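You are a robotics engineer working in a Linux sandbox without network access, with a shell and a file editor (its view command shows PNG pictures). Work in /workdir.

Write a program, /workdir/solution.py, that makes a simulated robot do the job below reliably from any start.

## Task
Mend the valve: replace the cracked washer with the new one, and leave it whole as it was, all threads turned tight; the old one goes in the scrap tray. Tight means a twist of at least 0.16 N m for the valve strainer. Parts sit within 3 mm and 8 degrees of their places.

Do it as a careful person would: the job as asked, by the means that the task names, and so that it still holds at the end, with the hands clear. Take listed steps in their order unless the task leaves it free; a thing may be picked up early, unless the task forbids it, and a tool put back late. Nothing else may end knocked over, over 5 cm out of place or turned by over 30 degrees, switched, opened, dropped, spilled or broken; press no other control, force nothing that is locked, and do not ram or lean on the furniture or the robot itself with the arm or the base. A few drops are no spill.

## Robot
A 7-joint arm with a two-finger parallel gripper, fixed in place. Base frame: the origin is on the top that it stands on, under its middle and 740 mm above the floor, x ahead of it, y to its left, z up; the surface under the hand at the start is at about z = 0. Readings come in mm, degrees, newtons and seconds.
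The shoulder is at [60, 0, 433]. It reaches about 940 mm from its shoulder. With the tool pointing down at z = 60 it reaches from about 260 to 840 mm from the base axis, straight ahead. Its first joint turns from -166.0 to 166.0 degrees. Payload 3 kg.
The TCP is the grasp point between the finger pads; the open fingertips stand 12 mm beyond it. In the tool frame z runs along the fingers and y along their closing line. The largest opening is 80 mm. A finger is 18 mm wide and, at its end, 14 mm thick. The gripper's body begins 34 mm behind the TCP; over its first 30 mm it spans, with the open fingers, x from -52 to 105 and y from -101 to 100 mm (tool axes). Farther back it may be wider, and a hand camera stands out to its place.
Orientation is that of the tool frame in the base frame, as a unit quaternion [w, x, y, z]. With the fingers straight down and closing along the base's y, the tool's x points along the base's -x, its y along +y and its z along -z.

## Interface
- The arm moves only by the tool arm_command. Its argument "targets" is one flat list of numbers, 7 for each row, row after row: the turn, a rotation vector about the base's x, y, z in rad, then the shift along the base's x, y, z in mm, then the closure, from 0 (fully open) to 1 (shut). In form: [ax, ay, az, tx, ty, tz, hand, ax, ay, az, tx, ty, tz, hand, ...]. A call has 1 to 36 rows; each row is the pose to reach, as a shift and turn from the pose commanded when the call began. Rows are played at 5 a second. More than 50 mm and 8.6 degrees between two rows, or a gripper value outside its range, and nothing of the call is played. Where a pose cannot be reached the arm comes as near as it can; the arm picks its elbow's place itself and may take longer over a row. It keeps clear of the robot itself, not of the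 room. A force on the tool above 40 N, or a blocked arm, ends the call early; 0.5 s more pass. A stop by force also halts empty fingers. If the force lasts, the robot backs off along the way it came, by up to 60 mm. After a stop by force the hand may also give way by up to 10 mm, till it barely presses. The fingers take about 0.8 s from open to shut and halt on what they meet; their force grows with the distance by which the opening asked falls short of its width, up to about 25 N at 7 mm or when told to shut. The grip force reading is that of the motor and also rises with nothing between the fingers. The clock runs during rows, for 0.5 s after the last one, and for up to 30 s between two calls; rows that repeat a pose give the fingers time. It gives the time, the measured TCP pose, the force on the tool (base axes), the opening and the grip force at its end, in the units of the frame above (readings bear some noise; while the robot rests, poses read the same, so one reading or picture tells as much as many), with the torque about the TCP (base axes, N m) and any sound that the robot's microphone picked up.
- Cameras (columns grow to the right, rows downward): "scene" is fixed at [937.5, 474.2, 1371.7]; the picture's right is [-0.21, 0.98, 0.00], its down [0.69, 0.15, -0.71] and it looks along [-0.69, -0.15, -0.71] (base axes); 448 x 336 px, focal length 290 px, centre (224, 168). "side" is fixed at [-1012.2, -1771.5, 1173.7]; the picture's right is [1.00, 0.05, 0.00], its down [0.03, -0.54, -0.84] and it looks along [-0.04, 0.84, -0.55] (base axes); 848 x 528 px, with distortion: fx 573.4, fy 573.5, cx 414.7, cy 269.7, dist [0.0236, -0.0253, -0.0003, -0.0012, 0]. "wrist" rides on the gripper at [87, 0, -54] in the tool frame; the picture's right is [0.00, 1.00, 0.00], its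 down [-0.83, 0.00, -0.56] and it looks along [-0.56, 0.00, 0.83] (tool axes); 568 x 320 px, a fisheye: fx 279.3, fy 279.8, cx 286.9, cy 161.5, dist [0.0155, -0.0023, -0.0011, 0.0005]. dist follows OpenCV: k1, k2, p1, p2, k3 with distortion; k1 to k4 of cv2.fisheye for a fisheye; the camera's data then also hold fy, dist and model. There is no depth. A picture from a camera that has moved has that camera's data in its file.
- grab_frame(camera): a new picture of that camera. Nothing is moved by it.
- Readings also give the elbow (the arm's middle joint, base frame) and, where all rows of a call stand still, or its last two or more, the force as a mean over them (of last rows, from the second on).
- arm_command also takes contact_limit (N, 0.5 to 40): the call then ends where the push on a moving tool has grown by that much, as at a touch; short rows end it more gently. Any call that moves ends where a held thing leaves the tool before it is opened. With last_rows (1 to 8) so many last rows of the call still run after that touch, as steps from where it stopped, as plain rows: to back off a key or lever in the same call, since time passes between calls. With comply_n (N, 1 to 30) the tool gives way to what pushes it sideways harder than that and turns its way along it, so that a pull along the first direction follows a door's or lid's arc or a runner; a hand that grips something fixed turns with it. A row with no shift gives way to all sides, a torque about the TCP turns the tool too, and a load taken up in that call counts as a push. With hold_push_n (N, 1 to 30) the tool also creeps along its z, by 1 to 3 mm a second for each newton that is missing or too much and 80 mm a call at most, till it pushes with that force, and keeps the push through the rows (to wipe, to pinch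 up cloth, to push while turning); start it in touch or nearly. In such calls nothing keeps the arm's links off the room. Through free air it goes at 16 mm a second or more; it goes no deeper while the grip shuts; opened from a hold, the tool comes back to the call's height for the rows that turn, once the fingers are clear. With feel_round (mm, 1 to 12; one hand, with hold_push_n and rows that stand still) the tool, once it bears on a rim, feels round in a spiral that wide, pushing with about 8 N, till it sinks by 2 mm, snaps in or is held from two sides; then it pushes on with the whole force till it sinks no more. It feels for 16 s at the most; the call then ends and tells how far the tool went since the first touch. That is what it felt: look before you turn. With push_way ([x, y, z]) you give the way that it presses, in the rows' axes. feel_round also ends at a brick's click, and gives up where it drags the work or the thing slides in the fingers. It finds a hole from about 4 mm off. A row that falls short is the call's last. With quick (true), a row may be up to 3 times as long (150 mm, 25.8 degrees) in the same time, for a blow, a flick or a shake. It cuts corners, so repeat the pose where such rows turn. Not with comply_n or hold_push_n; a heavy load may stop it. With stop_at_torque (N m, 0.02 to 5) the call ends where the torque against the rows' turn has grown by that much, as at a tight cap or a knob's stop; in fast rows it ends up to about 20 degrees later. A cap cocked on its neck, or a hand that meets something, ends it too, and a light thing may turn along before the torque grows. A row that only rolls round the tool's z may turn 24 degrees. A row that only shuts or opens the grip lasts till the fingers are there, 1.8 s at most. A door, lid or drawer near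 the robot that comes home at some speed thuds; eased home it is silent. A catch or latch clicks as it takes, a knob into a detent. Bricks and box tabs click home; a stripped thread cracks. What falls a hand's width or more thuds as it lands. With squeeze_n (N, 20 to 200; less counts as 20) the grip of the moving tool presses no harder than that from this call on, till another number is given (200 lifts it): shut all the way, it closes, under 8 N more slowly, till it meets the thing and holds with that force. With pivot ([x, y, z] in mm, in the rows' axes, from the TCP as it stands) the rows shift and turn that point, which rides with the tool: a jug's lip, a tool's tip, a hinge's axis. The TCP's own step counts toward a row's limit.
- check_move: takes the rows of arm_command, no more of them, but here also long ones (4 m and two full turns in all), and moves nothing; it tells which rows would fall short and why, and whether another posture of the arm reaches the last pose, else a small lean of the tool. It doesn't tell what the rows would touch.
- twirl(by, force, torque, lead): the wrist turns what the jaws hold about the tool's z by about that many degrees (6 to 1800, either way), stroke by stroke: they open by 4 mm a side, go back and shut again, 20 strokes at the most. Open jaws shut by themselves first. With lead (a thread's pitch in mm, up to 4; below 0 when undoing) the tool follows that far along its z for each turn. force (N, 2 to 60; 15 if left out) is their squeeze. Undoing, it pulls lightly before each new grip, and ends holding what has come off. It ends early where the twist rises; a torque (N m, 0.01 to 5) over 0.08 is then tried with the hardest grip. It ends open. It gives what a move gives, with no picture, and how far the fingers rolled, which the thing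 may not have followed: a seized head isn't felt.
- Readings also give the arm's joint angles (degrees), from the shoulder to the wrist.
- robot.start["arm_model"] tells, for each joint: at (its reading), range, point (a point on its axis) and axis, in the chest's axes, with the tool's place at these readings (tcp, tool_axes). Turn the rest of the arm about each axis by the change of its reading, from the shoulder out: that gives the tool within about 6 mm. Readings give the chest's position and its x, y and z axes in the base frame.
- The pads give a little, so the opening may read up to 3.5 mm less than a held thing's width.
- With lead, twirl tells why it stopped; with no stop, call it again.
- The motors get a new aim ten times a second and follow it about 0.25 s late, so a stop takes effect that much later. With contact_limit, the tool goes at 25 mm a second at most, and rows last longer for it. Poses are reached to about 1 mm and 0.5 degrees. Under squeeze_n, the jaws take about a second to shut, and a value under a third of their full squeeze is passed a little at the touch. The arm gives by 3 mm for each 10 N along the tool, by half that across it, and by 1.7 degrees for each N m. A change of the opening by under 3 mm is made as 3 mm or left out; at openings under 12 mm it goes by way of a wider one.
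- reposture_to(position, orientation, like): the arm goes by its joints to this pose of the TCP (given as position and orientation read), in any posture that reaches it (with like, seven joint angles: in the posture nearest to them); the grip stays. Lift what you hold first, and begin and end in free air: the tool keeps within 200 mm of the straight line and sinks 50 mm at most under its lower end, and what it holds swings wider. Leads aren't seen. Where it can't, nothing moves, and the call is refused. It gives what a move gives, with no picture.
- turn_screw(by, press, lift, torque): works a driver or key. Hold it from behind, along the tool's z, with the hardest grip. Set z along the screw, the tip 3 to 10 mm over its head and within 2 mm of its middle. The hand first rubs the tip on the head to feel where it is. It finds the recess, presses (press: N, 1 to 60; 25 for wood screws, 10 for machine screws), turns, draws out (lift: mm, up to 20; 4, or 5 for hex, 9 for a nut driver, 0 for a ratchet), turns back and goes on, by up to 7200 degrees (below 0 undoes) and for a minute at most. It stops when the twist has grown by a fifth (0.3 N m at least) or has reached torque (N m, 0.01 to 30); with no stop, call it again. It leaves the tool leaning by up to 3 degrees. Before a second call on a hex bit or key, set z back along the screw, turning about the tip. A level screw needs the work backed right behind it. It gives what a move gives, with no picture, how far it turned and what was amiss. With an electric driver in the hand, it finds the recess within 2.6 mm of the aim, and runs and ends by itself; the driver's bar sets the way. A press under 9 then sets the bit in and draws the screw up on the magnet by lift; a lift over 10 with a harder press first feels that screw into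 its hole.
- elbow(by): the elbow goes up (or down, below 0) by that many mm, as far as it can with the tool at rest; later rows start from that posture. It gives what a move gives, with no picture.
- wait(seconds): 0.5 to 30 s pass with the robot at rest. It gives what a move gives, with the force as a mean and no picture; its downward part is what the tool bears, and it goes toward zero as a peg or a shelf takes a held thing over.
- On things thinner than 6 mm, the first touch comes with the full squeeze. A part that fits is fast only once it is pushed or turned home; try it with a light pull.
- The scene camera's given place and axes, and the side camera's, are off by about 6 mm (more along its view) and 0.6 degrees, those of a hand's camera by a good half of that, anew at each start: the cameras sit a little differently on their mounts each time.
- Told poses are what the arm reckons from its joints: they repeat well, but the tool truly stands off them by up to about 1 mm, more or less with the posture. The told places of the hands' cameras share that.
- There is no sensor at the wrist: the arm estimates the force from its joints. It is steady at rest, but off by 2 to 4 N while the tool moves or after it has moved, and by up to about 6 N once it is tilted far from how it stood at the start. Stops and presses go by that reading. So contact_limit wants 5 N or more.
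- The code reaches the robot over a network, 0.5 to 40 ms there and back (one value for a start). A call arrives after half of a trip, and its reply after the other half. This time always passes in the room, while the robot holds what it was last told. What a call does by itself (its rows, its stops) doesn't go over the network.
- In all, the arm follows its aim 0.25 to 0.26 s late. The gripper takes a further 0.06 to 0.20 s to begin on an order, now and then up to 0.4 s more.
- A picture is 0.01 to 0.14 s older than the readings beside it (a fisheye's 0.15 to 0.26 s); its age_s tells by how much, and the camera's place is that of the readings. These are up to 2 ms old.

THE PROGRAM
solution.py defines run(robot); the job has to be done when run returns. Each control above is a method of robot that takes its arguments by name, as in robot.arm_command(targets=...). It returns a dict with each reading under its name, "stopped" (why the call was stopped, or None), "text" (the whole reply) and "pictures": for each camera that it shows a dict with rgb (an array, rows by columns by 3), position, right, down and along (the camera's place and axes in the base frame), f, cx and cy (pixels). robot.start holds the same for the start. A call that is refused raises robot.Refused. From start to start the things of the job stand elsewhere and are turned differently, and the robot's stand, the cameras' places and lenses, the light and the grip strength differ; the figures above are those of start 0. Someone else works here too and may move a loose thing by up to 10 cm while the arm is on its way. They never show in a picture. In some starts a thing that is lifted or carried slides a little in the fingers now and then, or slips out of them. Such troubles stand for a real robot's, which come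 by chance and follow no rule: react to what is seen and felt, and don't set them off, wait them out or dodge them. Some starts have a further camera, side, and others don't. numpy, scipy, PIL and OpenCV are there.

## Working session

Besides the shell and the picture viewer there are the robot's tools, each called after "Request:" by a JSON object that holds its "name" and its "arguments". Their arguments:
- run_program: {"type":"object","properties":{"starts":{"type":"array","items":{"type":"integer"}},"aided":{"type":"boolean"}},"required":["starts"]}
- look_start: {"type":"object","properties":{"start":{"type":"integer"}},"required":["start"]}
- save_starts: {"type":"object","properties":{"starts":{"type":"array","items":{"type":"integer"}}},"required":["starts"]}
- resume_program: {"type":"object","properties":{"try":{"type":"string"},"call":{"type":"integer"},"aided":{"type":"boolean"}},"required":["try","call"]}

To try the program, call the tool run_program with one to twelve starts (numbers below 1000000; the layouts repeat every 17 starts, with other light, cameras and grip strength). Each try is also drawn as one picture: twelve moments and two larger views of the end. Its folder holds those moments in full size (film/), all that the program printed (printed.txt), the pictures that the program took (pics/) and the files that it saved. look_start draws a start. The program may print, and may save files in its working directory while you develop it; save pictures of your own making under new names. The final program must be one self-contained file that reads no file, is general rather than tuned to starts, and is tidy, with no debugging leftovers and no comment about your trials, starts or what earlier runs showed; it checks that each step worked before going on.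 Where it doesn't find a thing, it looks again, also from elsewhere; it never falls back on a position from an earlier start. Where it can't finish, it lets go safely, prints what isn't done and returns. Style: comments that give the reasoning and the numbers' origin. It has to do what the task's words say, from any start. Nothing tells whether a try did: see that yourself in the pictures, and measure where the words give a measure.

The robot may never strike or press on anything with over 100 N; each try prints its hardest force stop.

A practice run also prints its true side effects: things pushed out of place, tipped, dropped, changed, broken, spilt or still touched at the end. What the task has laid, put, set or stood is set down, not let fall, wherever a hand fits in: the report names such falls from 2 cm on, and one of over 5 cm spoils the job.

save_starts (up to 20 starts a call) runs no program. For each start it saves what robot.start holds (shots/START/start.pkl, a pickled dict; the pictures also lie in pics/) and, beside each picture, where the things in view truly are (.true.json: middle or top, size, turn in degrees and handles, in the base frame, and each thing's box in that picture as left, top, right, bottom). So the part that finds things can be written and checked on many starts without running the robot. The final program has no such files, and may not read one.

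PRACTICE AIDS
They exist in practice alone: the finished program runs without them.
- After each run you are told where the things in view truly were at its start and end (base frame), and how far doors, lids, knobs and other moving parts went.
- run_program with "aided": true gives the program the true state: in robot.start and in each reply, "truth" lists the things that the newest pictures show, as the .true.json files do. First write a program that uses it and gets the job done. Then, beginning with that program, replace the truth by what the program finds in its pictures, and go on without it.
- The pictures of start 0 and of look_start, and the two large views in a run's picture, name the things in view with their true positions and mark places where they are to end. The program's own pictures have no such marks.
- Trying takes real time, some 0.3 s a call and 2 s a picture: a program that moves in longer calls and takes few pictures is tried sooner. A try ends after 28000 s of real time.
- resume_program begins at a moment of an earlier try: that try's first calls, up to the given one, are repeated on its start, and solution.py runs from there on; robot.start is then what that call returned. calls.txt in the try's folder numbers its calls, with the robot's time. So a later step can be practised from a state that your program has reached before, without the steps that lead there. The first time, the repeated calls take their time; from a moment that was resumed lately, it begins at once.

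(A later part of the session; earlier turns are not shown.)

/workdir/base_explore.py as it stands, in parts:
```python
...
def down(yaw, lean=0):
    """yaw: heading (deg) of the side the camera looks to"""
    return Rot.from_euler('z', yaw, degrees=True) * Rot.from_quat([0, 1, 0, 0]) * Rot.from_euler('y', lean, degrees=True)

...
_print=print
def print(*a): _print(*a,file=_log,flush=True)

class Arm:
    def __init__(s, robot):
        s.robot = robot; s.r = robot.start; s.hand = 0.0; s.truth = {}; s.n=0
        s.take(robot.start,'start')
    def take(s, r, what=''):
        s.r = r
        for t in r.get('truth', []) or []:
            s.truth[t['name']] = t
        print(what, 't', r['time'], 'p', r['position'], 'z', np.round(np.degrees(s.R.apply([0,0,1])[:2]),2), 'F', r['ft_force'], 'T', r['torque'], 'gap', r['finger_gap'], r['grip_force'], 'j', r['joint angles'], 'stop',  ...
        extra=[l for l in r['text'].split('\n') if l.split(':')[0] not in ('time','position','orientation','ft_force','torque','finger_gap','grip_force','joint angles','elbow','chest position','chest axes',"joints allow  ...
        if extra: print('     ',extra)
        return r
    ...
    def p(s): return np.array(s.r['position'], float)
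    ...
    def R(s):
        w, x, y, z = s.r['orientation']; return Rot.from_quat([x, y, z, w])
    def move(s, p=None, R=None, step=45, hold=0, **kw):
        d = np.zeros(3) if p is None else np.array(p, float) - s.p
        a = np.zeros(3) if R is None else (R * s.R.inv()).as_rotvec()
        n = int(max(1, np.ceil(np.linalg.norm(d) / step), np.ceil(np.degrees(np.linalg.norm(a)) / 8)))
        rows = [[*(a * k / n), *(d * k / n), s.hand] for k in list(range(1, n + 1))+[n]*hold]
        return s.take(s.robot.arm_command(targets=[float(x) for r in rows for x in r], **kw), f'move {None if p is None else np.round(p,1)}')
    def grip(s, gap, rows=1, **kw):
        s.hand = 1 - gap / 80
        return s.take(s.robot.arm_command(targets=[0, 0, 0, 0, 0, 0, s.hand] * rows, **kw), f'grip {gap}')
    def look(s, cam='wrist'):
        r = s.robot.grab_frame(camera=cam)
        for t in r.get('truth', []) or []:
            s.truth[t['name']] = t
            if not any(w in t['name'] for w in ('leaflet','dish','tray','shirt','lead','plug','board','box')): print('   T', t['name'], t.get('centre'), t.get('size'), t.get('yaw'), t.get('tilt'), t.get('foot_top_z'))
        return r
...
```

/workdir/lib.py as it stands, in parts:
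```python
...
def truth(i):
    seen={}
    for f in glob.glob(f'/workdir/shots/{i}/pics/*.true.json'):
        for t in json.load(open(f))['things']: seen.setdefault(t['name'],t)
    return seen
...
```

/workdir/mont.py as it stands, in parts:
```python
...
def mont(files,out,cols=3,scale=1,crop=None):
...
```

View /workdir/v/z.png

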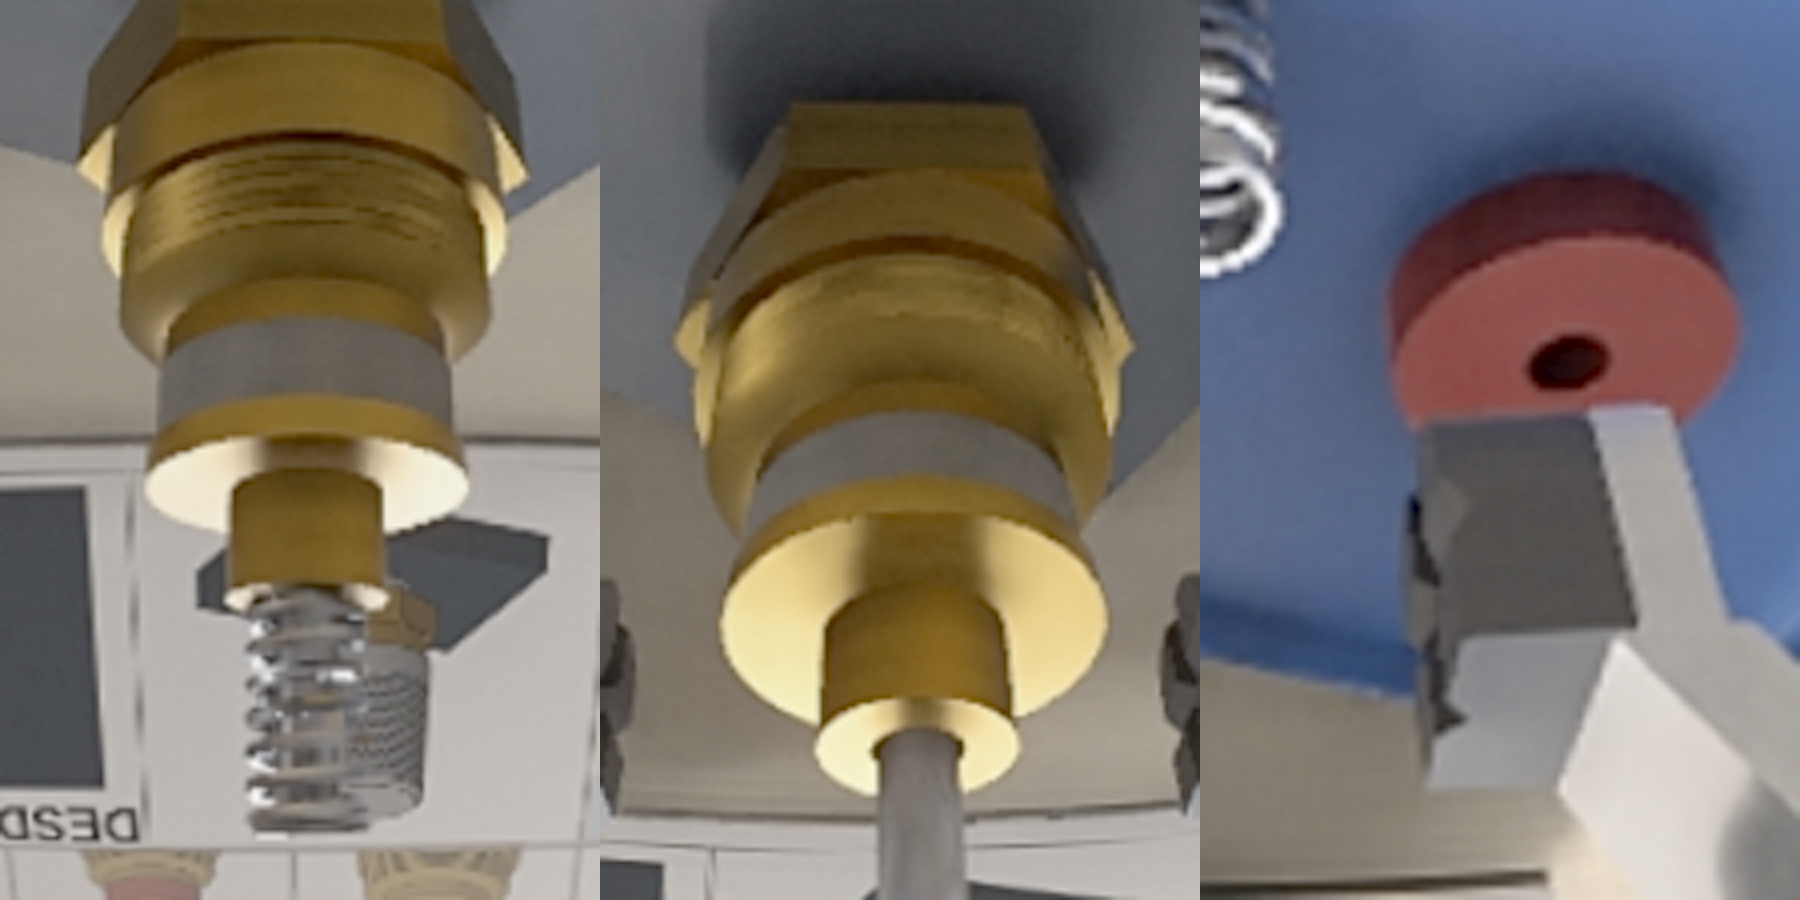

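```bash
cd /workdir; grep -n '156.1' runs/004_start4/calls.txt; python3 - <<'E'
s=open('base_explore.py').read()
s=s.replace("s.take(robot.start,'start')","s.take(robot.start,'start'); s.sync()\n    def sync(s): s.c=s.p; s.cR=s.R")
s=s.replace("np.array(p, float) - s.p","np.array(p, float) - s.c").replace("(R * s.R.inv())","(R * s.cR.inv())")
s=s.replace("        return s.take(s.robot.arm_command(targets=[float(x) for r in rows for x in r], **kw), f'move {None if p is None else np.round(p,1)}')",
"""        r=s.take(s.robot.arm_command(targets=[float(x) for r in rows for x in r], **kw), f'move {None if p is None else np.round(p,1)}')
        if not r['stopped']: s.c=s.c+d; s.cR=Rot.from_rotvec(a)*s.cR
        elif "row's line" in r['stopped']:
            f=(s.p-s.c)@d/(d@d); s.c=s.c+f*d; s.cR=Rot.from_rotvec(a*f)*s.cR
        else: s.sync()
        return r""")
s=s.replace("'stop', r['stopped'])","'stop', (r['stopped'] or '')[:50])").replace("if extra:","extra=[e for e in extra if not e.startswith(('stopped in','mean force'))]\n        if extra:")
s=s.replace("if not any(w in t['name'] for w in ('leaflet','dish','tray','shirt','lead','plug','board','box')):","if t['name'] in ('foot valve','new washer','cracked washer','valve poppet','valve spring','valve strainer'):")
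open('base_explore.py','w').write(s)
E
cat > showlog.sh <<'E'
cat /workdir/runs/$1*/log.txt | sed 's/ j \[.*\] stop/ /; s/ T \[[^]]*\]//' | awk '!/^   T/ || !seen[$0]++' | cut -c1-200
E
cp base_explore.py solution.py; cat >> solution.py <<'E'

def run(robot):
    a = Arm(robot)
    v = np.array([481,181]); yaw=92; R=down(yaw); a.hand=.6
    at = lambda z, d=(0,0): np.array([v[0]+d[0], v[1]+d[1], z])
    for name,z,foot,w,d,floor in (('poppet',103,85,17,(-30,-130),0),('washer',93,76,33,(169,85),4)):
        print('=====',name)
        a.move(at(160),R); a.grip(w+16)
        a.move(at(z+8),R,contact_limit=8); 
        if name=='washer':
            a.move(at(84),R,step=1,contact_limit=5); a.look(); z=max(a.p[2]+1.5,88); 
        a.move(at(z),R,step=2,contact_limit=6); a.look()
        a.grip(0,rows=3,squeeze_n=20); a.look()
        a.move(a.c+[0,0,125-foot+3],contact_limit=8); a.look()
        if a.r['finger_gap']<w-3: return
        top=a.c.copy()
        for off in ((0,0),(.7,0),(-.7,0),(1.3,0),(-1.3,0),(0,.7),(0,-.7),(0,1.3),(0,-1.3),(2,0),(0,2)):
            a.move(top+[*off,3]); 
            print('--- off',off)
            a.move(top+[*off,-8],step=1.5,contact_limit=5); a.grip(0,rows=2)
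            a.move(top+[*off,0])
        a.move(top+[0,0,17],contact_limit=8); a.look()
        a.move(at(a.p[2],d),R,step=25); a.move(at(z-foot+floor+8,d),R,step=25); a.look()
        a.move(at(z-foot+floor-2,d),R,step=2,contact_limit=5)
        a.grip(w+16); a.look()
        a.move(a.p+[0,0,40]); a.look()
        a.move(at(160,d)); a.look()
    a.move(at(160),R); a.look()
    a.move(at(130),R); a.look()
    a.move(at(100),R); a.look()
    a.move(at(150),R)
    a.move(at(135,(0,-20)), down(yaw,-45)); a.look()
E
```

```text
59:59 156.1 s arm_command
```

Request:
{"name": "resume_program", "arguments": {"try": "004_start4", "call": 59, "aided": true}}

```text
start 4: the program ran to its end; ended at 300 s after 141 calls; force stops 0; side effects: none; picture: runs/006_start4/film.png
truly, at the start (base frame, mm): foot valve middle [481.0, 181.0, 63.0], turned -30.0 degrees; new washer middle [294.0, 235.0, 9.0], turned -112.0 degrees; valve strainer middle [481.0, 181.0, 95.0], turned -30.0 degrees; scrap tray inside top [650.0, 266.0, 4.0], turned -22.0 degrees; foot valve leaflet middle [472.0, 479.0, 133.0], turned 2.0 degrees; valve parts dish middle [294.0, 235.0, 5.0], turned -22.0 degrees; scrap tray middle [650.0, 266.0, 13.0], turned -22.0 degrees
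truly, at the end (base frame, mm): foot valve middle [481.0, 181.0, 63.0], turned -30.0 degrees; new washer middle [294.0, 235.0, 9.0], turned -112.0 degrees; valve poppet middle [451.0, 51.0, 8.0], turned -21.0 degrees; valve spring middle [331.0, 201.0, 17.0], turned -27.0 degrees; valve strainer middle [612.0, 100.0, 37.0], turned -29.0 degrees; cracked washer middle [651.0, 266.0, 9.0], turned -29.0 degrees; scrap tray inside top [651.0, 267.0, 4.0], turned -22.0 degrees; scrap tray middle [651.0, 267.0, 13.0], turned -22.0 degrees; valve parts dish middle [294.0, 235.0, 5.0], turned -22.0 degrees; foot valve leaflet middle [472.0, 479.0, 133.0], turned 2.0 degrees; pink sewing box left front ear middle [394.0, 99.0, -203.0], turned to -0.0 degrees (shut 90.0, open 0.0); pink sewing box left side middle [272.0, 99.0, -203.0], turned to 0.0 degrees (shut 90.0, open 0.0)
truly, parts that move: pink sewing box left front ear turns from 90 (shut) to 0 (open) degrees: -0 at the start, -0 to -0 on the way, -0 at the end; pink sewing box left side turns from 90 (shut) to 0 (open) degrees: 0 at the start, 0 to 0 on the way, 0 at the end; pink sewing box left back ear turns from 90 (shut) to 0 (open) degrees: 0 at the start, 0 to 0 on the way, 0 at the end; pink sewing box left lid wing turns from 90 (shut) to 0 (open) degrees: 0 at the start, 0 to 0 on the way, 0 at the end
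```

```bash
cd /workdir; sh showlog.sh 006 | sed 's/ z \[[^]]*\]//; s/ t [0-9.]* p/ p/; s/the force on the tool.*//' | awk '/^--- off/{print; getline; print; getline; print; getline; getline; next} {print}'
```

```text
start p [480.5, 180.9, 160.0] F [-1.2, 0.3, 0.3] gap 30.3 0.1  
===== poppet
move [481 181 160] p [481.9, 181.5, 160.0] F [-1.7, 0.6, 0.1] gap 30.3 0.1  
grip 33 p [481.7, 181.6, 160.0] F [-1.2, 1.1, 0.8] gap 33.3 0.0  
move [481 181 111] p [481.1, 181.2, 111.2] F [1.2, -0.5, 1.4] gap 33.3 0.0  
move [481 181 103] p [481.5, 181.2, 103.2] F [0.6, -0.1, 2.7] gap 33.3 0.0  
   T foot valve [481.0, 181.0, 63.0] [120.0, 100.0, 125.0] -30.0 0 [0.0, 125.0]
   T new washer [294.0, 235.0, 9.0] [33.0, 33.0, 9.0] -112.0 0 [4.0, 13.0]
   T valve poppet [481.0, 181.0, 93.0] [35.0, 35.0, 16.0] -30.0 0 [85.0, 101.0]
   T valve spring [331.0, 201.0, 17.0] [14.0, 14.0, 25.0] -27.0 0 [4.0, 29.0]
   T valve strainer [612.0, 100.0, 37.0] [52.0, 52.0, 73.0] -29.0 0 [0.0, 73.0]
   T cracked washer [481.0, 181.0, 81.0] [33.0, 33.0, 9.0] -30.0 0 [76.0, 85.0]
grip 0 p [481.5, 181.1, 103.2] F [0.5, 0.2, 2.9] gap 15.9 17.0  
   T valve poppet [482.0, 181.0, 93.0] [35.0, 35.0, 16.0] -28.0 0 [85.0, 101.0]
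   T cracked washer [482.0, 181.0, 81.0] [33.0, 33.0, 9.0] -29.0 0 [76.0, 85.0]
move [481. 181. 146.] p [481.5, 181.0, 146.0] F [-0.9, 1.0, -0.5] gap 15.9 18.0  
   T valve poppet [482.0, 181.0, 136.0] [35.0, 35.0, 16.0] -28.0 0 [128.0, 144.0]
move [481. 181. 149.] p [481.6, 181.4, 149.8] F [-1.6, 1.1, -0.8] gap 15.9 17.4  
--- off (0, 0)
move [481. 181. 138.] p [481.3, 181.5, 138.4] F [-0.6, 1.2, 0.8] gap 15.9 17.5  
grip 0 p [481.4, 181.4, 138.5] F [-0.6, 1.2, 0.7] gap 15.9 17.5  
--- off (0.7, 0)
move [481.7 181.  138. ] p [481.3, 181.3, 141.4] F [-0.3, 0.0, 0.0] gap 15.4 16.3  stopped in row 8: 
grip 0 p [481.3, 181.2, 141.4] F [-0.1, -0.1, -0.2] gap 15.4 16.0  
--- off (-0.7, 0)
move [480.3 181.  138. ] p [480.7, 180.9, 138.2] F [1.0, -0.9, 0.6] gap 15.4 15.5  
grip 0 p [480.7, 180.8, 138.4] F [0.9, -1.0, 0.5] gap 15.4 15.9  
--- off (1.3, 0)
move [482.3 181.  138. ] p [483.1, 181.2, 142.9] F [0.6, 1.1, 1.5] gap 15.4 15.9  stopped in row 7: 
grip 0 p [483.1, 181.2, 142.9] F [0.7, 1.2, 1.2] gap 15.4 16.1  
--- off (-1.3, 0)
move [479.7 181.  138. ] p [480.1, 181.4, 137.6] F [0.9, 0.4, -0.8] gap 15.4 16.1  
grip 0 p [480.2, 181.5, 137.8] F [0.7, 0.4, -0.6] gap 15.4 16.2  
--- off (0, 0.7)
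move [481.  181.7 138. ] p [480.8, 181.8, 141.7] F [0.2, -0.2, -0.9] gap 15.4 15.5  stopped in row 7: 
grip 0 p [480.9, 181.8, 141.8] F [0.4, 0.0, -1.0] gap 15.4 15.4  
--- off (0, -0.7)
move [481.  180.3 138. ] p [481.3, 180.8, 137.9] F [0.3, -0.3, 0.6] gap 15.4 16.2  
grip 0 p [481.4, 180.8, 138.0] F [0.3, -0.1, 0.6] gap 15.4 15.9  
--- off (0, 1.3)
move [481.  182.3 138. ] p [482.0, 182.4, 145.8] F [-0.1, -0.8, 0.6] gap 15.4 15.0  stopped in row 5: 
grip 0 p [482.0, 182.4, 145.8] F [0.0, -0.6, 0.8] gap 15.4 15.6  
--- off (0, -1.3)
move [481.  179.7 138. ] p [481.1, 180.2, 137.5] F [-0.2, 0.9, 0.6] gap 15.4 16.3  
grip 0 p [481.2, 180.3, 137.7] F [-0.2, 0.9, 0.6] gap 15.4 15.3  
--- off (2, 0)
move [483. 181. 138.] p [484.1, 181.1, 145.7] F [0.7, 0.4, 1.2] gap 15.4 15.9  stopped in row 5: 
grip 0 p [484.1, 181.1, 145.7] F [0.7, 0.3, 1.4] gap 15.4 15.6  
--- off (0, 2)
move [481. 183. 138.] p [481.0, 183.3, 145.7] F [0.9, 0.2, 0.0] gap 15.4 15.7  stopped in row 4: 
grip 0 p [481.0, 183.3, 145.7] F [1.0, 0.1, 0.2] gap 15.4 15.9  
   T valve poppet [481.0, 181.0, 150.0] [35.0, 35.0, 16.0] -20.0 1 [142.0, 159.0]
move [451.  51. 163.] p [451.5, 50.9, 162.9] F [0.9, 0.6, 0.2] gap 15.4 16.0  
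move [451  51  26] p [451.7, 51.3, 26.2] F [-0.5, 0.0, 1.2] gap 15.4 15.3  
   T valve poppet [452.0, 51.0, 14.0] [35.0, 35.0, 16.0] -20.0 1 [5.0, 22.0]
move [451  51  16] p [451.3, 51.0, 20.8] F [0.0, -0.2, 1.4] gap 15.4 16.7  stopped in row 4: 
grip 33 p [451.2, 51.0, 20.7] F [0.1, -0.2, 1.1] gap 33.4 0.1  
   T valve poppet [451.0, 51.0, 8.0] [35.0, 35.0, 16.0] -21.0 0 [0.0, 16.0]
move [451.2  51.   60.7] p [451.8, 51.0, 61.2] F [-1.2, -0.4, -0.1] gap 33.4 0.1  
move [451  51 160] p [451.3, 51.2, 159.6] F [-0.6, -1.3, 0.3] gap 33.4 0.1  
===== washer
move [481 181 160] p [481.5, 181.3, 159.3] F [-0.1, 1.5, 0.2] gap 33.4 0.0  
grip 49 p [481.4, 181.2, 159.7] F [-0.1, 1.9, -0.1] gap 49.4 0.0  
move [481 181 101] p [481.8, 181.1, 100.9] F [0.7, -0.3, 1.7] gap 49.4 0.1  
move [481 181  84] p [481.4, 180.6, 90.7] F [1.3, 1.8, 2.4] gap 49.4 0.0  stopped in row 12: 
move [481.  181.   92.2] p [481.5, 180.7, 92.2] F [1.5, 1.2, 1.8] gap 49.4 0.0  
grip 0 p [481.5, 180.6, 92.2] F [1.3, 1.1, 1.9] gap 32.1 19.3  
move [481.  181.  144.2] p [481.6, 181.5, 144.5] F [-0.1, 1.1, -1.5] gap 32.1 19.0  
   T cracked washer [482.0, 181.0, 133.0] [33.0, 33.0, 9.0] -29.0 0 [128.0, 137.0]
move [481.  181.  147.2] p [481.6, 181.4, 147.3] F [-0.2, 1.3, -1.0] gap 32.1 19.3  
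--- off (0, 0)
move [481.  181.  136.2] p [481.7, 181.0, 139.7] F [1.1, 0.5, 0.3] gap 32.1 19.1  stopped in row 8: 
grip 0 p [481.7, 181.0, 139.8] F [1.1, 0.4, 0.3] gap 32.1 19.1  
--- off (0.7, 0)
move [481.7 181.  136.2] p [482.0, 180.7, 140.2] F [0.9, 0.7, 0.8] gap 32.1 18.9  stopped in row 7: 
grip 0 p [482.0, 180.7, 140.2] F [0.6, 0.8, 0.7] gap 32.1 19.9  
--- off (-0.7, 0)
move [480.3 181.  136.2] p [480.7, 181.0, 136.1] F [0.6, -0.2, 3.1] gap 32.1 19.2  
grip 0 p [480.8, 180.8, 136.2] F [0.4, -0.2, 3.0] gap 32.1 19.2  
--- off (1.3, 0)
move [482.3 181.  136.2] p [482.7, 181.5, 141.1] F [1.0, -0.1, 2.1] gap 32.1 19.1  stopped in row 7: 
grip 0 p [482.7, 181.6, 141.1] F [0.9, -0.2, 2.2] gap 32.1 19.4  
--- off (-1.3, 0)
move [479.7 181.  136.2] p [480.2, 181.2, 136.3] F [0.8, 0.1, 2.1] gap 32.1 19.4  
grip 0 p [480.1, 181.1, 136.2] F [0.8, -0.1, 2.2] gap 32.1 19.1  
--- off (0, 0.7)
move [481.  181.7 136.2] p [481.1, 181.6, 139.8] F [0.4, -0.2, 1.5] gap 32.1 19.6  stopped in row 7: 
grip 0 p [481.1, 181.5, 139.8] F [0.4, -0.3, 1.1] gap 32.1 19.1  
--- off (0, -0.7)
move [481.  180.3 136.2] p [481.4, 180.7, 136.4] F [0.3, 0.7, -0.3] gap 32.1 19.5  
grip 0 p [481.5, 180.7, 136.6] F [0.5, 0.7, -0.4] gap 32.1 19.3  
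--- off (0, 1.3)
move [481.  182.3 136.2] p [481.0, 182.3, 140.6] F [1.7, 0.0, 1.0] gap 32.1 19.3  stopped in row 7: 
grip 0 p [481.0, 182.3, 140.6] F [1.7, -0.1, 0.7] gap 32.1 19.3  
--- off (0, -1.3)
move [481.  179.7 136.2] p [481.5, 180.1, 140.1] F [0.6, 0.6, 0.1] gap 32.1 19.4  stopped in row 8: 
grip 0 p [481.5, 180.2, 140.1] F [0.4, 0.6, 0.2] gap 32.1 19.5  
--- off (2, 0)
move [483.  181.  136.2] p [483.7, 180.7, 141.2] F [1.0, -0.3, 0.2] gap 32.1 19.0  stopped in row 7: 
grip 0 p [483.7, 180.8, 141.2] F [1.0, -0.5, 0.5] gap 32.1 18.9  
--- off (0, 2)
move [481.  183.  136.2] p [480.9, 183.1, 140.8] F [0.0, 0.1, 1.0] gap 32.1 19.0  stopped in row 6: 
grip 0 p [481.0, 183.1, 140.8] F [0.3, 0.2, 0.7] gap 32.1 18.7  
   T cracked washer [481.0, 181.0, 149.0] [33.0, 33.0, 9.0] -29.0 2 [144.0, 154.0]
move [650.  266.  160.9] p [650.4, 266.2, 160.5] F [-0.4, -0.6, 0.3] gap 32.1 19.1  
move [650.  266.   28.2] p [650.7, 266.9, 29.0] F [1.1, -0.4, 0.1] gap 32.1 19.6  
   T cracked washer [651.0, 267.0, 17.0] [33.0, 33.0, 9.0] -29.0 2 [12.0, 22.0]
move [650.  266.   18.2] p [650.5, 266.1, 19.9] F [0.7, -0.1, 1.7] gap 32.1 19.7  stopped in row 6: 
grip 49 p [650.5, 266.1, 19.8] F [0.5, 0.1, 1.4] gap 49.0 0.2  
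   T cracked washer [651.0, 266.0, 9.0] [33.0, 33.0, 9.0] -29.0 0 [4.0, 13.0]
move [650.5 266.1  59.8] p [650.2, 266.3, 60.1] F [-0.2, 0.6, 0.4] gap 49.0 0.0  
move [650 266 160] p [650.1, 266.1, 160.5] F [-0.5, -0.4, 0.8] gap 49.0 0.1  
move [481 181 160] p [481.5, 181.1, 160.8] F [2.3, -0.5, 0.0] gap 49.0 0.0  
move [481 181 130] p [482.1, 181.0, 129.9] F [1.0, 1.0, 1.3] gap 49.0 0.1  
move [481 181 100] p [481.6, 181.4, 100.0] F [0.2, 1.7, 1.2] gap 49.0 0.0  
move [481 181 150] p [481.5, 180.4, 150.2] F [0.4, 1.0, 0.9] gap 49.0 0.1  
move [481 161 135] p [481.6, 161.2, 135.8] F [-0.7, 2.9, 1.0] gap 49.0 0.0  
```

```bash
cd /workdir; python3 -c "
import glob,mont
fs=sorted(glob.glob('runs/006*/pics/*wrist.png'))
print(len(fs))
mont.mont([fs[i] for i in (2,3,6,7,11,12,14,15,16,17,18,19)],'v/m.png',4,1.25,(120,0,460,320))"
```

```text
21
```

View /workdir/v/m.png

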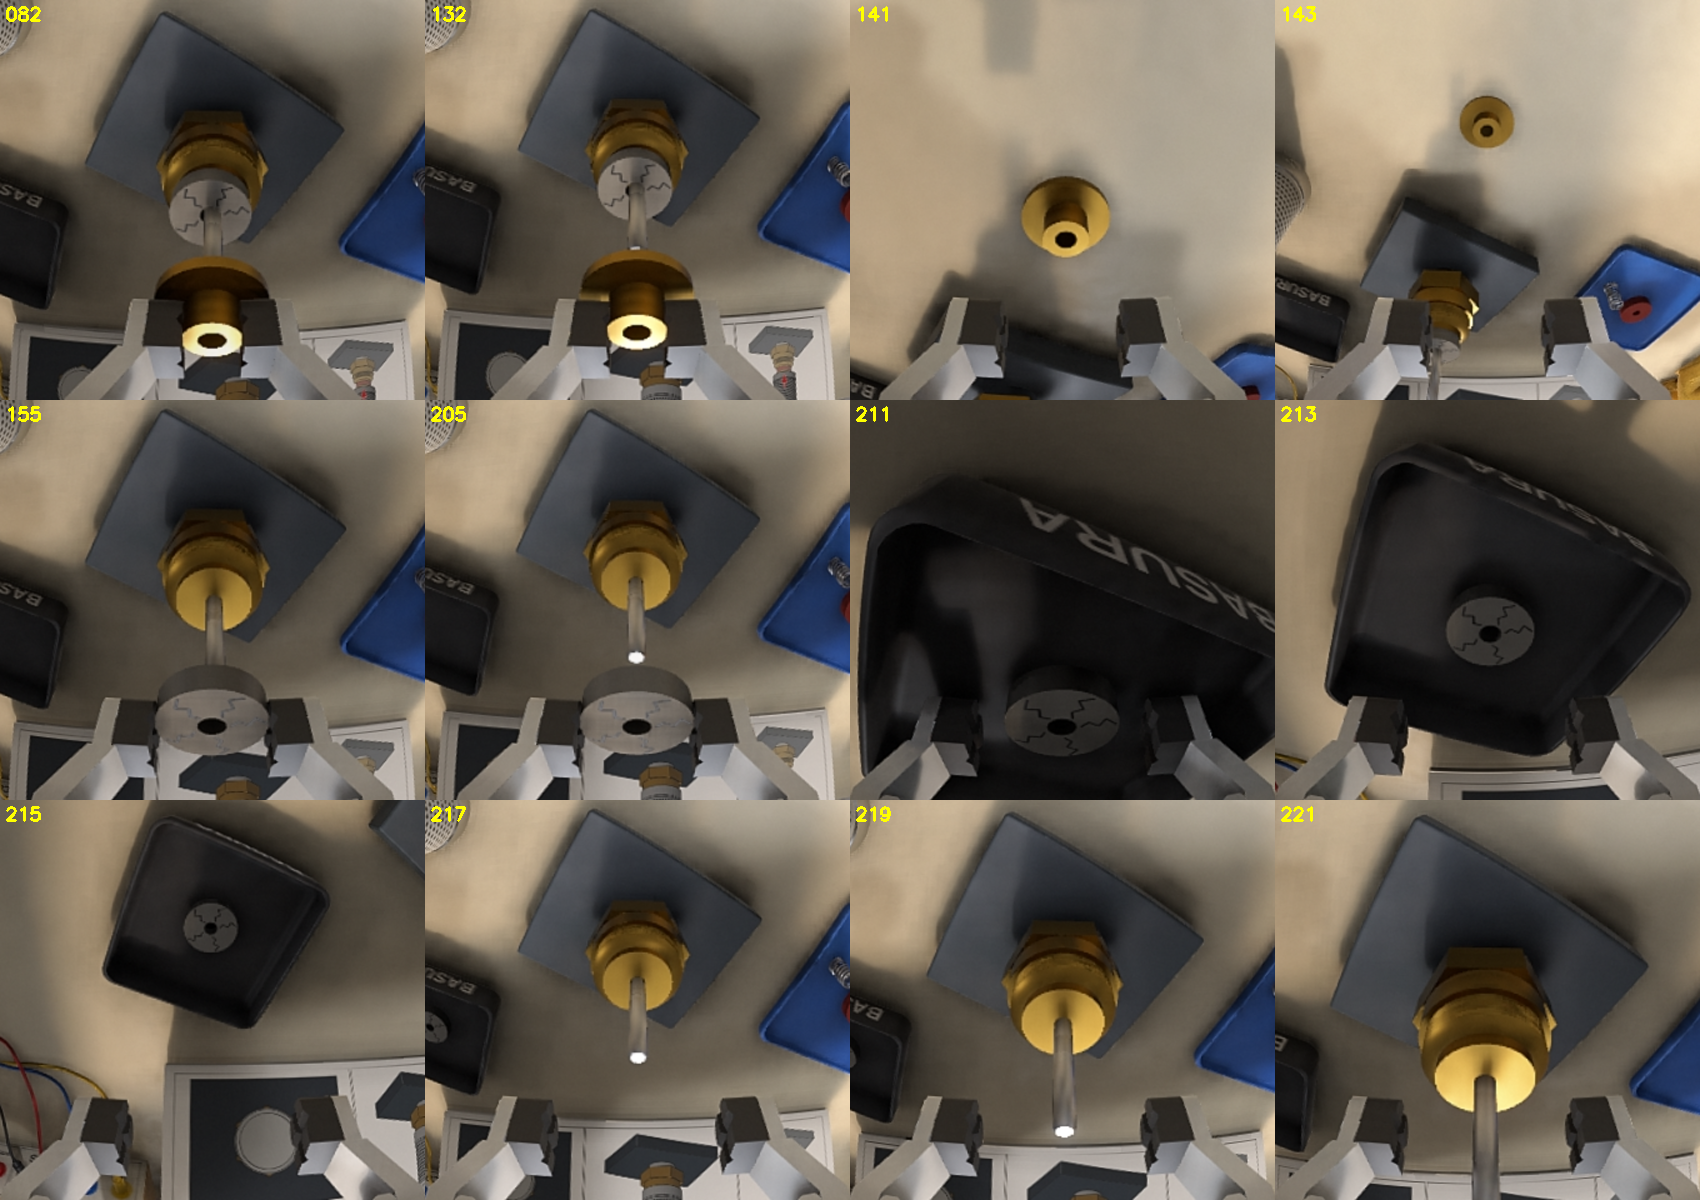

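```bash
cd /workdir; python3 - <<'E'
s=open('base_explore.py').read()
s=s.replace("""    def look(s, cam='wrist'):
        r = s.robot.grab_frame(camera=cam)
""","""    def look(s, tag='', cam='wrist'):
        s.r = s.robot.wait(seconds=.5)
        r = s.robot.grab_frame(camera=cam)
        print('LOOK', s.n, tag)
        pickle.dump(dict(tag=tag,pic=r['pictures'][cam],truth={t['name']:t for t in r.get('truth',[])},read={k:v for k,v in s.r.items() if k not in('pictures','truth')}),open(f'look_{s.n:03d}.pkl','wb')); s.n+=1
""")
open('base_explore.py','w').write(s)
E
cp base_explore.py solution.py; cat >> solution.py <<'E'

H={'valve strainer':73,'valve spring':25,'valve poppet':16,'cracked washer':9,'new washer':9}
W={'valve strainer':52,'valve spring':14,'valve poppet':16,'cracked washer':33,'new washer':33}
G={'valve strainer':55,'valve spring':18,'valve poppet':17.5,'cracked washer':16.5,'new washer':16.5}
SEAT={'valve strainer':65,'valve spring':101,'valve poppet':85,'new washer':76}
class Lost(Exception): pass
class Stop(Exception): pass
def run(robot):
    try: job(robot)
    except Stop as e: print('STOP',e); _print('STOP',e)
def job(robot):
    a = Arm(robot)
    a.move(a.c*[1,1,0]+[0,0,430])
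    az=np.degrees(np.arctan2(a.c[1],a.c[0])); az=np.clip(az,-70,70)
    pol=lambda az,r,z:np.array([r*np.cos(np.radians(az)),r*np.sin(np.radians(az)),z])
    a.move(pol(az,400,450),down(az,12)); a.look('survey0')
    az2=az-np.sign(az)*25
    a.move(pol(az2,400,450),down(az2,12)); a.look('survey1')
    yaw = a.truth['foot valve leaflet']['yaw'] + 90; R=down(yaw)
    n=pol(yaw,1,0); u=pol(yaw-90,1,0); Z=np.array([0,0,1.])
    xy=lambda name:np.array(a.truth[name].get('centre',a.truth[name].get('top')))*[1,1,0]
    V=lambda:xy('foot valve')
    a.move(V()-100*n+330*Z,down(yaw,12)); a.look('over')
    a.move(V()+200*Z,down(yaw-60)); a.look('cal0')
    a.move(V()+200*Z,down(yaw+60)); a.look('cal1')
    a.move(V()+200*Z,R); a.look('cal2')
    side=1 if abs(np.linalg.norm(V()+170*u-130*n)-520)<abs(np.linalg.norm(V()-170*u-130*n)-520) else -1
    park={'valve strainer':V()+side*170*u-130*n,'valve spring':V()-130*n+side*20*u,'valve poppet':V()-130*n-side*50*u}
    def held(name):
        if abs(a.r['finger_gap']-W[name])>3.6 or 'left the tool' in (a.r['stopped'] or ''):
            print('LOST',name); _print('LOST',name,a.r['time'],a.r['position']); raise Lost()
    def travel(p,z):
        top=max(a.c[2],z,150)
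        if a.c[2]<top-1: a.move(a.c*[1,1,0]+top*Z)
        a.move(p+top*Z,R,step=30)
        if z<top-1: a.move(p+z*Z,R,step=30)
    def pick(name):
        for k in range(3):
            p=xy(name); foot=a.truth[name]['foot_top_z'][0]
            travel(p,150 if foot>40 else foot+H[name]+35); a.look('pre '+name)
            if np.linalg.norm(xy(name)-p)<5: break
            print('MOVED',name); _print('MOVED',name,a.r['time'],xy(name)-p)
        if 15<a.truth[name]['tilt']: raise Stop(f"{name} lies {a.truth[name]}")
        p=xy(name)
        a.grip(min(80,W[name]+20))
        a.move(p+(foot+G[name])*Z,R,contact_limit=8); a.look('at '+name)
        if name=='valve strainer' and foot>40:
            for k in range(2):
                r=a.take(robot.twirl(by=-1800, force=25, lead=-2), 'twirl'); a.sync()
                if r['stopped']: break
            a.hand=1
            a.grip(0,squeeze_n=200)
        else: a.grip(0,rows=2,squeeze_n=200)
        held(name); a.look('got '+name)
        a.move(a.c*[1,1,0]+((145 if foot>40 else 25)+G[name])*Z,contact_limit=10); held(name); a.look('lifted '+name)
    def put(name,p,floor):
        z=145+G[name]
        a.move(p+z*Z,R,step=30); held(name)
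        a.move(p+(floor+G[name]+10)*Z,R,step=30); held(name); a.look('low '+name)
        a.move(p+(floor+G[name]-5)*Z,R,step=2,contact_limit=5)
        a.grip(min(80,W[name]+20)); a.move(a.c+35*Z); a.look('put '+name)
    def fit(name):
        z=145+G[name]
        a.move(a.c*[1,1,0]+z*Z,step=30); held(name)
        a.move(V()+z*Z,R,step=30); held(name); a.look('hover '+name)
        a.move(V()+(130+G[name])*Z,R); held(name)
        if name=='valve strainer':
            a.move(V()+(SEAT[name]+G[name]-5)*Z,R,step=3,contact_limit=5); a.look('seated '+name)
            for k in range(2):
                r=a.take(robot.twirl(by=1800, force=20, lead=2, torque=.25), 'twirl'); a.sync(); a.look('screwed')
                if r['stopped']: break
        else:
            r=a.move(V()+(118+G[name])*Z,R,step=1.5,contact_limit=5)
            if r['stopped']:
                r=a.take(robot.arm_command(targets=[0,0,0,0,0,0,1]*3,hold_push_n=4,feel_round=3),'feel'); a.sync(); a.look('felt '+name)
            a.move(a.c*[1,1,0]+(SEAT[name]+G[name]-1)*Z,step=3,contact_limit=6); a.look('seated '+name)
        a.grip(min(80,W[name]+20)); a.move(a.c*[1,1,0]+160*Z); a.look('done '+name)
    for name,to in (('valve strainer',0),('valve spring',0),('valve poppet',0),('cracked washer',1),('new washer',2),('valve poppet',2),('valve spring',2),('valve strainer',2)):
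        for k in range(3):
            print('=====',name,to)
            try:
                pick(name)
                if to==0: put(name,park[name],0)
                elif to==1: put(name,xy('scrap tray inside'),4)
                else: fit(name)
                break
            except Lost:
                a.grip(min(80,W[name]+25)); a.look('lost '+name); a.move(a.c*[1,1,0]+260*Z); a.take(robot.wait(seconds=3)); a.look('lost2 '+name)
E
```

```text
(no output)
```

Request:
{"name": "run_program", "arguments": {"starts": [0,1,2,3,5,6], "aided": true}}

```text
start 0: the program crashed; ended at 134 s after 40 calls; force stops 1, the hardest at 40 N; side effects: valve strainer is still touched; picture: runs/007_start0/film.png
truly, at the start (base frame, mm): foot valve middle [176.0, 492.0, 63.0], turned 13.0 degrees; new washer middle [49.0, 372.0, 9.0], turned -35.0 degrees; valve strainer middle [176.0, 492.0, 95.0], turned 13.0 degrees; scrap tray inside top [292.0, 625.0, 4.0], turned 18.0 degrees; foot valve leaflet middle [12.0, 622.0, 133.0], turned 43.0 degrees; valve parts dish middle [49.0, 372.0, 5.0], turned 55.0 degrees; yellow fish t-shirt middle [-250.0, 352.0, 32.0], its own corners (two of the hem, then the upper outer ends) [[-232.0, 346.0, 21.0], [-242.0, 364.0, 1.0], [-306.0, 323.0, 1.0], [-193.0, 443.0, 8.0]], the middle of its top edge [-291.0, 399.0, 1.0], 19% lying open; scrap tray middle [292.0, 625.0, 13.0], turned 18.0 degrees
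truly, at the end (base frame, mm): foot valve middle [176.0, 492.0, 63.0], turned 13.0 degrees; new washer middle [49.0, 372.0, 9.0], turned -35.0 degrees; valve strainer middle [190.0, 494.0, 120.0], turned -133.0 degrees; cracked washer middle [176.0, 493.0, 80.0], turned 16.0 degrees; scrap tray inside top [292.0, 625.0, 4.0], turned 18.0 degrees; scrap tray middle [292.0, 625.0, 13.0], turned 18.0 degrees; foot valve leaflet middle [12.0, 622.0, 133.0], turned 43.0 degrees; valve parts dish middle [49.0, 372.0, 5.0], turned 55.0 degrees; yellow test lead middle [280.0, 913.0, 13.0]
Traceback (most recent call last):
  File "solution.py", line 67, in run
    try: job(robot)
         ~~~^^^^^^^
  File "solution.py", line 141, in job
    if to==0: put(name,park[name],0)
              ~~~^^^^^^^^^^^^^^^^^^^
  File "solution.py", line 118, in put
    a.move(p+(floor+G[name]-5)*Z,R,step=2,contact_limit=5)
    ~~~~~~^^^^^^^^^^^^^^^^^^^^^^^^^^^^^^^^^^^^^^^^^^^^^^^^
  File "solution.py", line 36, in move
    r=s.take(s.robot.arm_command(targets=[float(x) for r in rows for x in r], **kw), f'move {None if p is None else np.round(p,1)}')
             ~~~~~~~~~~~~~~~~~~~^^^^^^^^^^^^^^^^^^^^^^^^^^^^^^^^^^^^^^^^^^^^^^^^^^^
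Refused: targets must be a list of 7 to 252 entries

start 1: the program ran to its end; ended at 415 s after 262 calls; force stops 5, the hardest at 53 N; side effects: none; picture: runs/007_start1/film.png
truly, at the start (base frame, mm): foot valve middle [435.0, -85.0, 63.0], turned -17.0 degrees; new washer middle [266.0, -7.0, 9.0], turned -131.0 degrees; valve strainer middle [435.0, -85.0, 95.0], turned -17.0 degrees; scrap tray inside top [508.0, -242.0, 4.0], turned -32.0 degrees; foot valve leaflet middle [596.0, 101.0, 133.0], turned -30.0 degrees; yellow fish t-shirt middle [282.0, 321.0, 32.0], its own corners (two of the hem, then the upper outer ends) [[275.0, 302.0, 21.0], [294.0, 313.0, 1.0], [252.0, 377.0, 1.0], [373.0, 264.0, 8.0]], the middle of its top edge [328.0, 362.0, 1.0], 19% lying open; valve parts dish middle [266.0, -7.0, 5.0], turned -41.0 degrees
truly, at the end (base frame, mm): foot valve middle [435.0, -85.0, 63.0], turned -17.0 degrees; new washer middle [264.0, -6.0, 9.0], turned -131.0 degrees; valve poppet middle [326.0, -173.0, 8.0], turned -6.0 degrees; valve spring middle [388.0, -208.0, 13.0], turned -17.0 degrees; valve strainer middle [516.0, -255.0, 29.0], turned 9.0 degrees; cracked washer middle [519.0, -243.0, 59.0], turned -16.0 degrees; scrap tray inside top [511.0, -246.0, 4.0], turned -31.0 degrees; valve parts dish middle [265.0, -7.0, 5.0], turned -41.0 degrees; foot valve leaflet middle [596.0, 101.0, 133.0], turned -30.0 degrees; scrap tray middle [511.0, -246.0, 13.0], turned -31.0 degrees; yellow fish t-shirt middle [282.0, 321.0, 32.0], its own corners (two of the hem, then the upper outer ends) [[275.0, 302.0, 21.0], [294.0, 313.0, 1.0], [252.0, 377.0, 1.0], [373.0, 264.0, 8.0]], the middle of its top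 edge [328.0, 362.0, 1.0], 19% lying open
LOST new washer 232.7 [278.6, -19.0, 25.8]
LOST new washer 253.7 [277.9, -19.0, 25.4]
LOST new washer 274.0 [266.4, -7.7, 20.2]
LOST valve poppet 294.8 [269.6, -15.6, 25.2]
LOST valve poppet 315.7 [269.1, -15.5, 25.2]
LOST valve poppet 337.1 [269.0, -16.0, 25.2]
LOST valve spring 357.7 [270.3, -16.8, 25.2]
LOST valve spring 378.5 [270.1, -17.0, 25.3]
LOST valve spring 399.4 [270.4, -16.4, 25.4]
STOP valve strainer lies {'name': 'valve strainer', 'centre': [516.0, -255.0, 29.0], 'size': [52.0, 52.0, 73.0], 'yaw': 9.0, 'tilt': 90, 'foot_top_z': [-7.0, 66.0]}

start 2: the program ran to its end; ended at 447 s after 336 calls; force stops 0; side effects: none; picture: runs/007_start2/film.png
truly, at the start (base frame, mm): foot valve middle [242.0, 483.0, 63.0], turned -106.0 degrees; new washer middle [142.0, 646.0, 9.0], turned 178.0 degrees; valve strainer middle [242.0, 483.0, 95.0], turned -106.0 degrees; scrap tray inside top [168.0, 320.0, 4.0], turned -83.0 degrees; yellow banana plug middle [500.0, 208.0, 45.0], turned -90.0 degrees; foot valve leaflet middle [437.0, 503.0, 133.0], turned -87.0 degrees; blue banana plug middle [500.0, 167.0, 45.0], turned -90.0 degrees; red banana plug middle [500.0, 126.0, 45.0], turned -90.0 degrees; black banana plug middle [500.0, 85.0, 45.0], turned -90.0 degrees; homework circuit board middle [560.0, 65.0, 62.0], turned -90.0 degrees; yellow test lead middle [397.0, 106.0, 13.0]; red banana plug middle [500.0, 44.0, 45.0], turned -90.0 degrees; red test lead middle [391.0, 85.0, 18.0]; blue test lead middle [397.0, 65.0, 14.0]
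truly, at the end (base frame, mm): foot valve middle [242.0, 483.0, 63.0], turned -106.0 degrees; new washer middle [142.0, 648.0, 9.0], turned 178.0 degrees; valve poppet middle [242.0, 483.0, 93.0], turned -106.0 degrees; valve spring middle [242.0, 483.0, 113.0], turned -106.0 degrees; valve strainer middle [170.0, 523.0, 26.0], turned -21.0 degrees; cracked washer middle [242.0, 483.0, 80.0], turned -106.0 degrees; scrap tray inside top [168.0, 320.0, 4.0], turned -83.0 degrees; valve parts dish middle [142.0, 648.0, 5.0], turned -92.0 degrees; scrap tray middle [168.0, 320.0, 13.0], turned -83.0 degrees; foot valve leaflet middle [437.0, 503.0, 133.0], turned -87.0 degrees; yellow fish t-shirt middle [376.0, 877.0, 32.0], its own corners (two of the hem, then the upper outer ends) [[359.0, 869.0, 21.0], [379.0, 863.0, 1.0], [395.0, 938.0, 1.0], [400.0, 773.0, 8.0]], the middle of its top edge [439.0, 874.0, 1.0], 19% lying open
truly, parts that move: pink sewing box lid turns from 90 (shut) to 0 (open) degrees: 0 at the start, 0 to 0 on the way, 0 at the end; pink sewing box left lid wing turns from 90 (shut) to 0 (open) degrees: 0 at the start, 0 to 0 on the way, 0 at the end; pink sewing box right lid wing turns from 90 (shut) to 0 (open) degrees: 0 at the start, 0 to 0 on the way, 0 at the end
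LOST valve spring 137.0 [183.4, 550.6, 118.9]
LOST valve spring 154.9 [183.5, 550.8, 119.1]
LOST valve spring 171.4 [184.1, 550.7, 118.9]
LOST valve poppet 188.9 [183.7, 550.9, 102.0]
LOST valve poppet 206.1 [183.6, 550.9, 102.3]
LOST valve poppet 223.3 [183.9, 550.9, 102.6]
LOST cracked washer 242.6 [184.4, 552.4, 96.1]
LOST cracked washer 261.5 [183.8, 551.6, 94.4]
LOST cracked washer 280.1 [183.2, 550.8, 93.8]
LOST new washer 298.2 [118.4, 658.3, 73.7]
LOST new washer 316.1 [118.0, 658.3, 73.6]
LOST new washer 333.9 [117.8, 658.6, 73.7]
LOST valve poppet 352.7 [208.5, 508.5, 174.6]
LOST valve poppet 369.6 [208.3, 507.9, 174.5]
LOST valve poppet 386.4 [208.5, 508.1, 174.8]
LOST valve spring 402.8 [209.2, 508.5, 191.4]
LOST valve spring 419.0 [208.6, 508.5, 191.0]
LOST valve spring 435.2 [208.9, 508.5, 191.1]
STOP valve strainer lies {'name': 'valve strainer', 'centre': [170.0, 523.0, 26.0], 'size': [52.0, 52.0, 73.0], 'yaw': -21.0, 'tilt': 90, 'foot_top_z': [-11.0, 63.0]}

start 3: the program crashed; ended at 7 s after 7 calls; force stops 0; side effects: none; picture: runs/007_start3/film.png
truly, at the start (base frame, mm): foot valve middle [453.0, 155.0, 63.0], turned -150.0 degrees; new washer middle [594.0, 257.0, 9.0], turned 134.0 degrees; valve strainer middle [453.0, 155.0, 95.0], turned -150.0 degrees; scrap tray inside top [351.0, -28.0, 4.0], turned -145.0 degrees; valve parts dish middle [594.0, 257.0, 5.0], turned -136.0 degrees
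truly, at the end (base frame, mm): foot valve middle [453.0, 155.0, 63.0], turned -150.0 degrees; new washer middle [594.0, 257.0, 9.0], turned 134.0 degrees; valve strainer middle [453.0, 155.0, 95.0], turned -150.0 degrees; scrap tray inside top [351.0, -28.0, 4.0], turned -145.0 degrees
Traceback (most recent call last):
  File "solution.py", line 67, in run
    try: job(robot)
         ~~~^^^^^^^
  File "solution.py", line 77, in job
    yaw = a.truth['foot valve leaflet']['yaw'] + 90; R=down(yaw)
          ~~~~~~~^^^^^^^^^^^^^^^^^^^^^^
KeyError: 'foot valve leaflet'

start 5: the program crashed; ended at 6 s after 7 calls; force stops 0; side effects: none; picture: runs/007_start5/film.png
truly, at the start (base frame, mm): foot valve middle [481.0, 214.0, 63.0], turned 18.0 degrees; new washer middle [293.0, 200.0, 9.0], turned -113.0 degrees; valve strainer middle [481.0, 214.0, 95.0], turned 18.0 degrees; scrap tray inside top [647.0, 206.0, 4.0], turned -7.0 degrees
truly, at the end (base frame, mm): foot valve middle [481.0, 214.0, 63.0], turned 18.0 degrees; new washer middle [293.0, 200.0, 9.0], turned -113.0 degrees; valve strainer middle [481.0, 214.0, 95.0], turned 18.0 degrees; scrap tray inside top [647.0, 206.0, 4.0], turned -7.0 degrees
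Traceback (most recent call last):
  File "solution.py", line 67, in run
    try: job(robot)
         ~~~^^^^^^^
  File "solution.py", line 77, in job
    yaw = a.truth['foot valve leaflet']['yaw'] + 90; R=down(yaw)
          ~~~~~~~^^^^^^^^^^^^^^^^^^^^^^
KeyError: 'foot valve leaflet'

start 6: the program crashed; ended at 139 s after 44 calls; force stops 0; side effects: none; picture: runs/007_start6/film.png
truly, at the start (base frame, mm): foot valve middle [499.0, -180.0, 63.0], turned -86.0 degrees; new washer middle [371.0, -41.0, 9.0], turned -149.0 degrees; valve strainer middle [499.0, -180.0, 95.0], turned -86.0 degrees; scrap tray inside top [596.0, -296.0, 4.0], turned -48.0 degrees; foot valve leaflet middle [656.0, -22.0, 133.0], turned -41.0 degrees; valve parts dish middle [371.0, -41.0, 5.0], turned -59.0 degrees; scrap tray middle [596.0, -296.0, 13.0], turned -48.0 degrees
truly, at the end (base frame, mm): foot valve middle [499.0, -180.0, 63.0], turned -86.0 degrees; new washer middle [371.0, -41.0, 9.0], turned -149.0 degrees; valve poppet middle [499.0, -180.0, 93.0], turned -86.0 degrees; valve spring middle [498.0, -179.0, 113.0], turned -86.0 degrees; valve strainer middle [541.0, -391.0, 37.0], turned -86.0 degrees; cracked washer middle [499.0, -180.0, 80.0], turned -86.0 degrees; scrap tray inside top [596.0, -296.0, 4.0], turned -48.0 degrees; scrap tray middle [596.0, -296.0, 13.0], turned -48.0 degrees; foot valve leaflet middle [656.0, -22.0, 133.0], turned -41.0 degrees; yellow test lead middle [913.0, -280.0, 13.0]; red test lead middle [923.0, -300.0, 18.0]; valve parts dish middle [371.0, -41.0, 5.0], turned -59.0 degrees; blue test lead middle [942.0, -310.0, 14.0]; black test lead middle [983.0, -355.0, 18.0]; yellow banana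 plug middle [913.0, -136.0, 45.0], turned -45.0 degrees
Traceback (most recent call last):
  File "solution.py", line 67, in run
    try: job(robot)
         ~~~^^^^^^^
  File "solution.py", line 140, in job
    pick(name)
    ~~~~^^^^^^
  File "solution.py", line 97, in pick
    p=xy(name); foot=a.truth[name]['foot_top_z'][0]
  File "solution.py", line 79, in <lambda>
    xy=lambda name:np.array(a.truth[name].get('centre',a.truth[name].get('top')))*[1,1,0]
                            ~~~~~~~^^^^^^
KeyError: 'valve spring'
```

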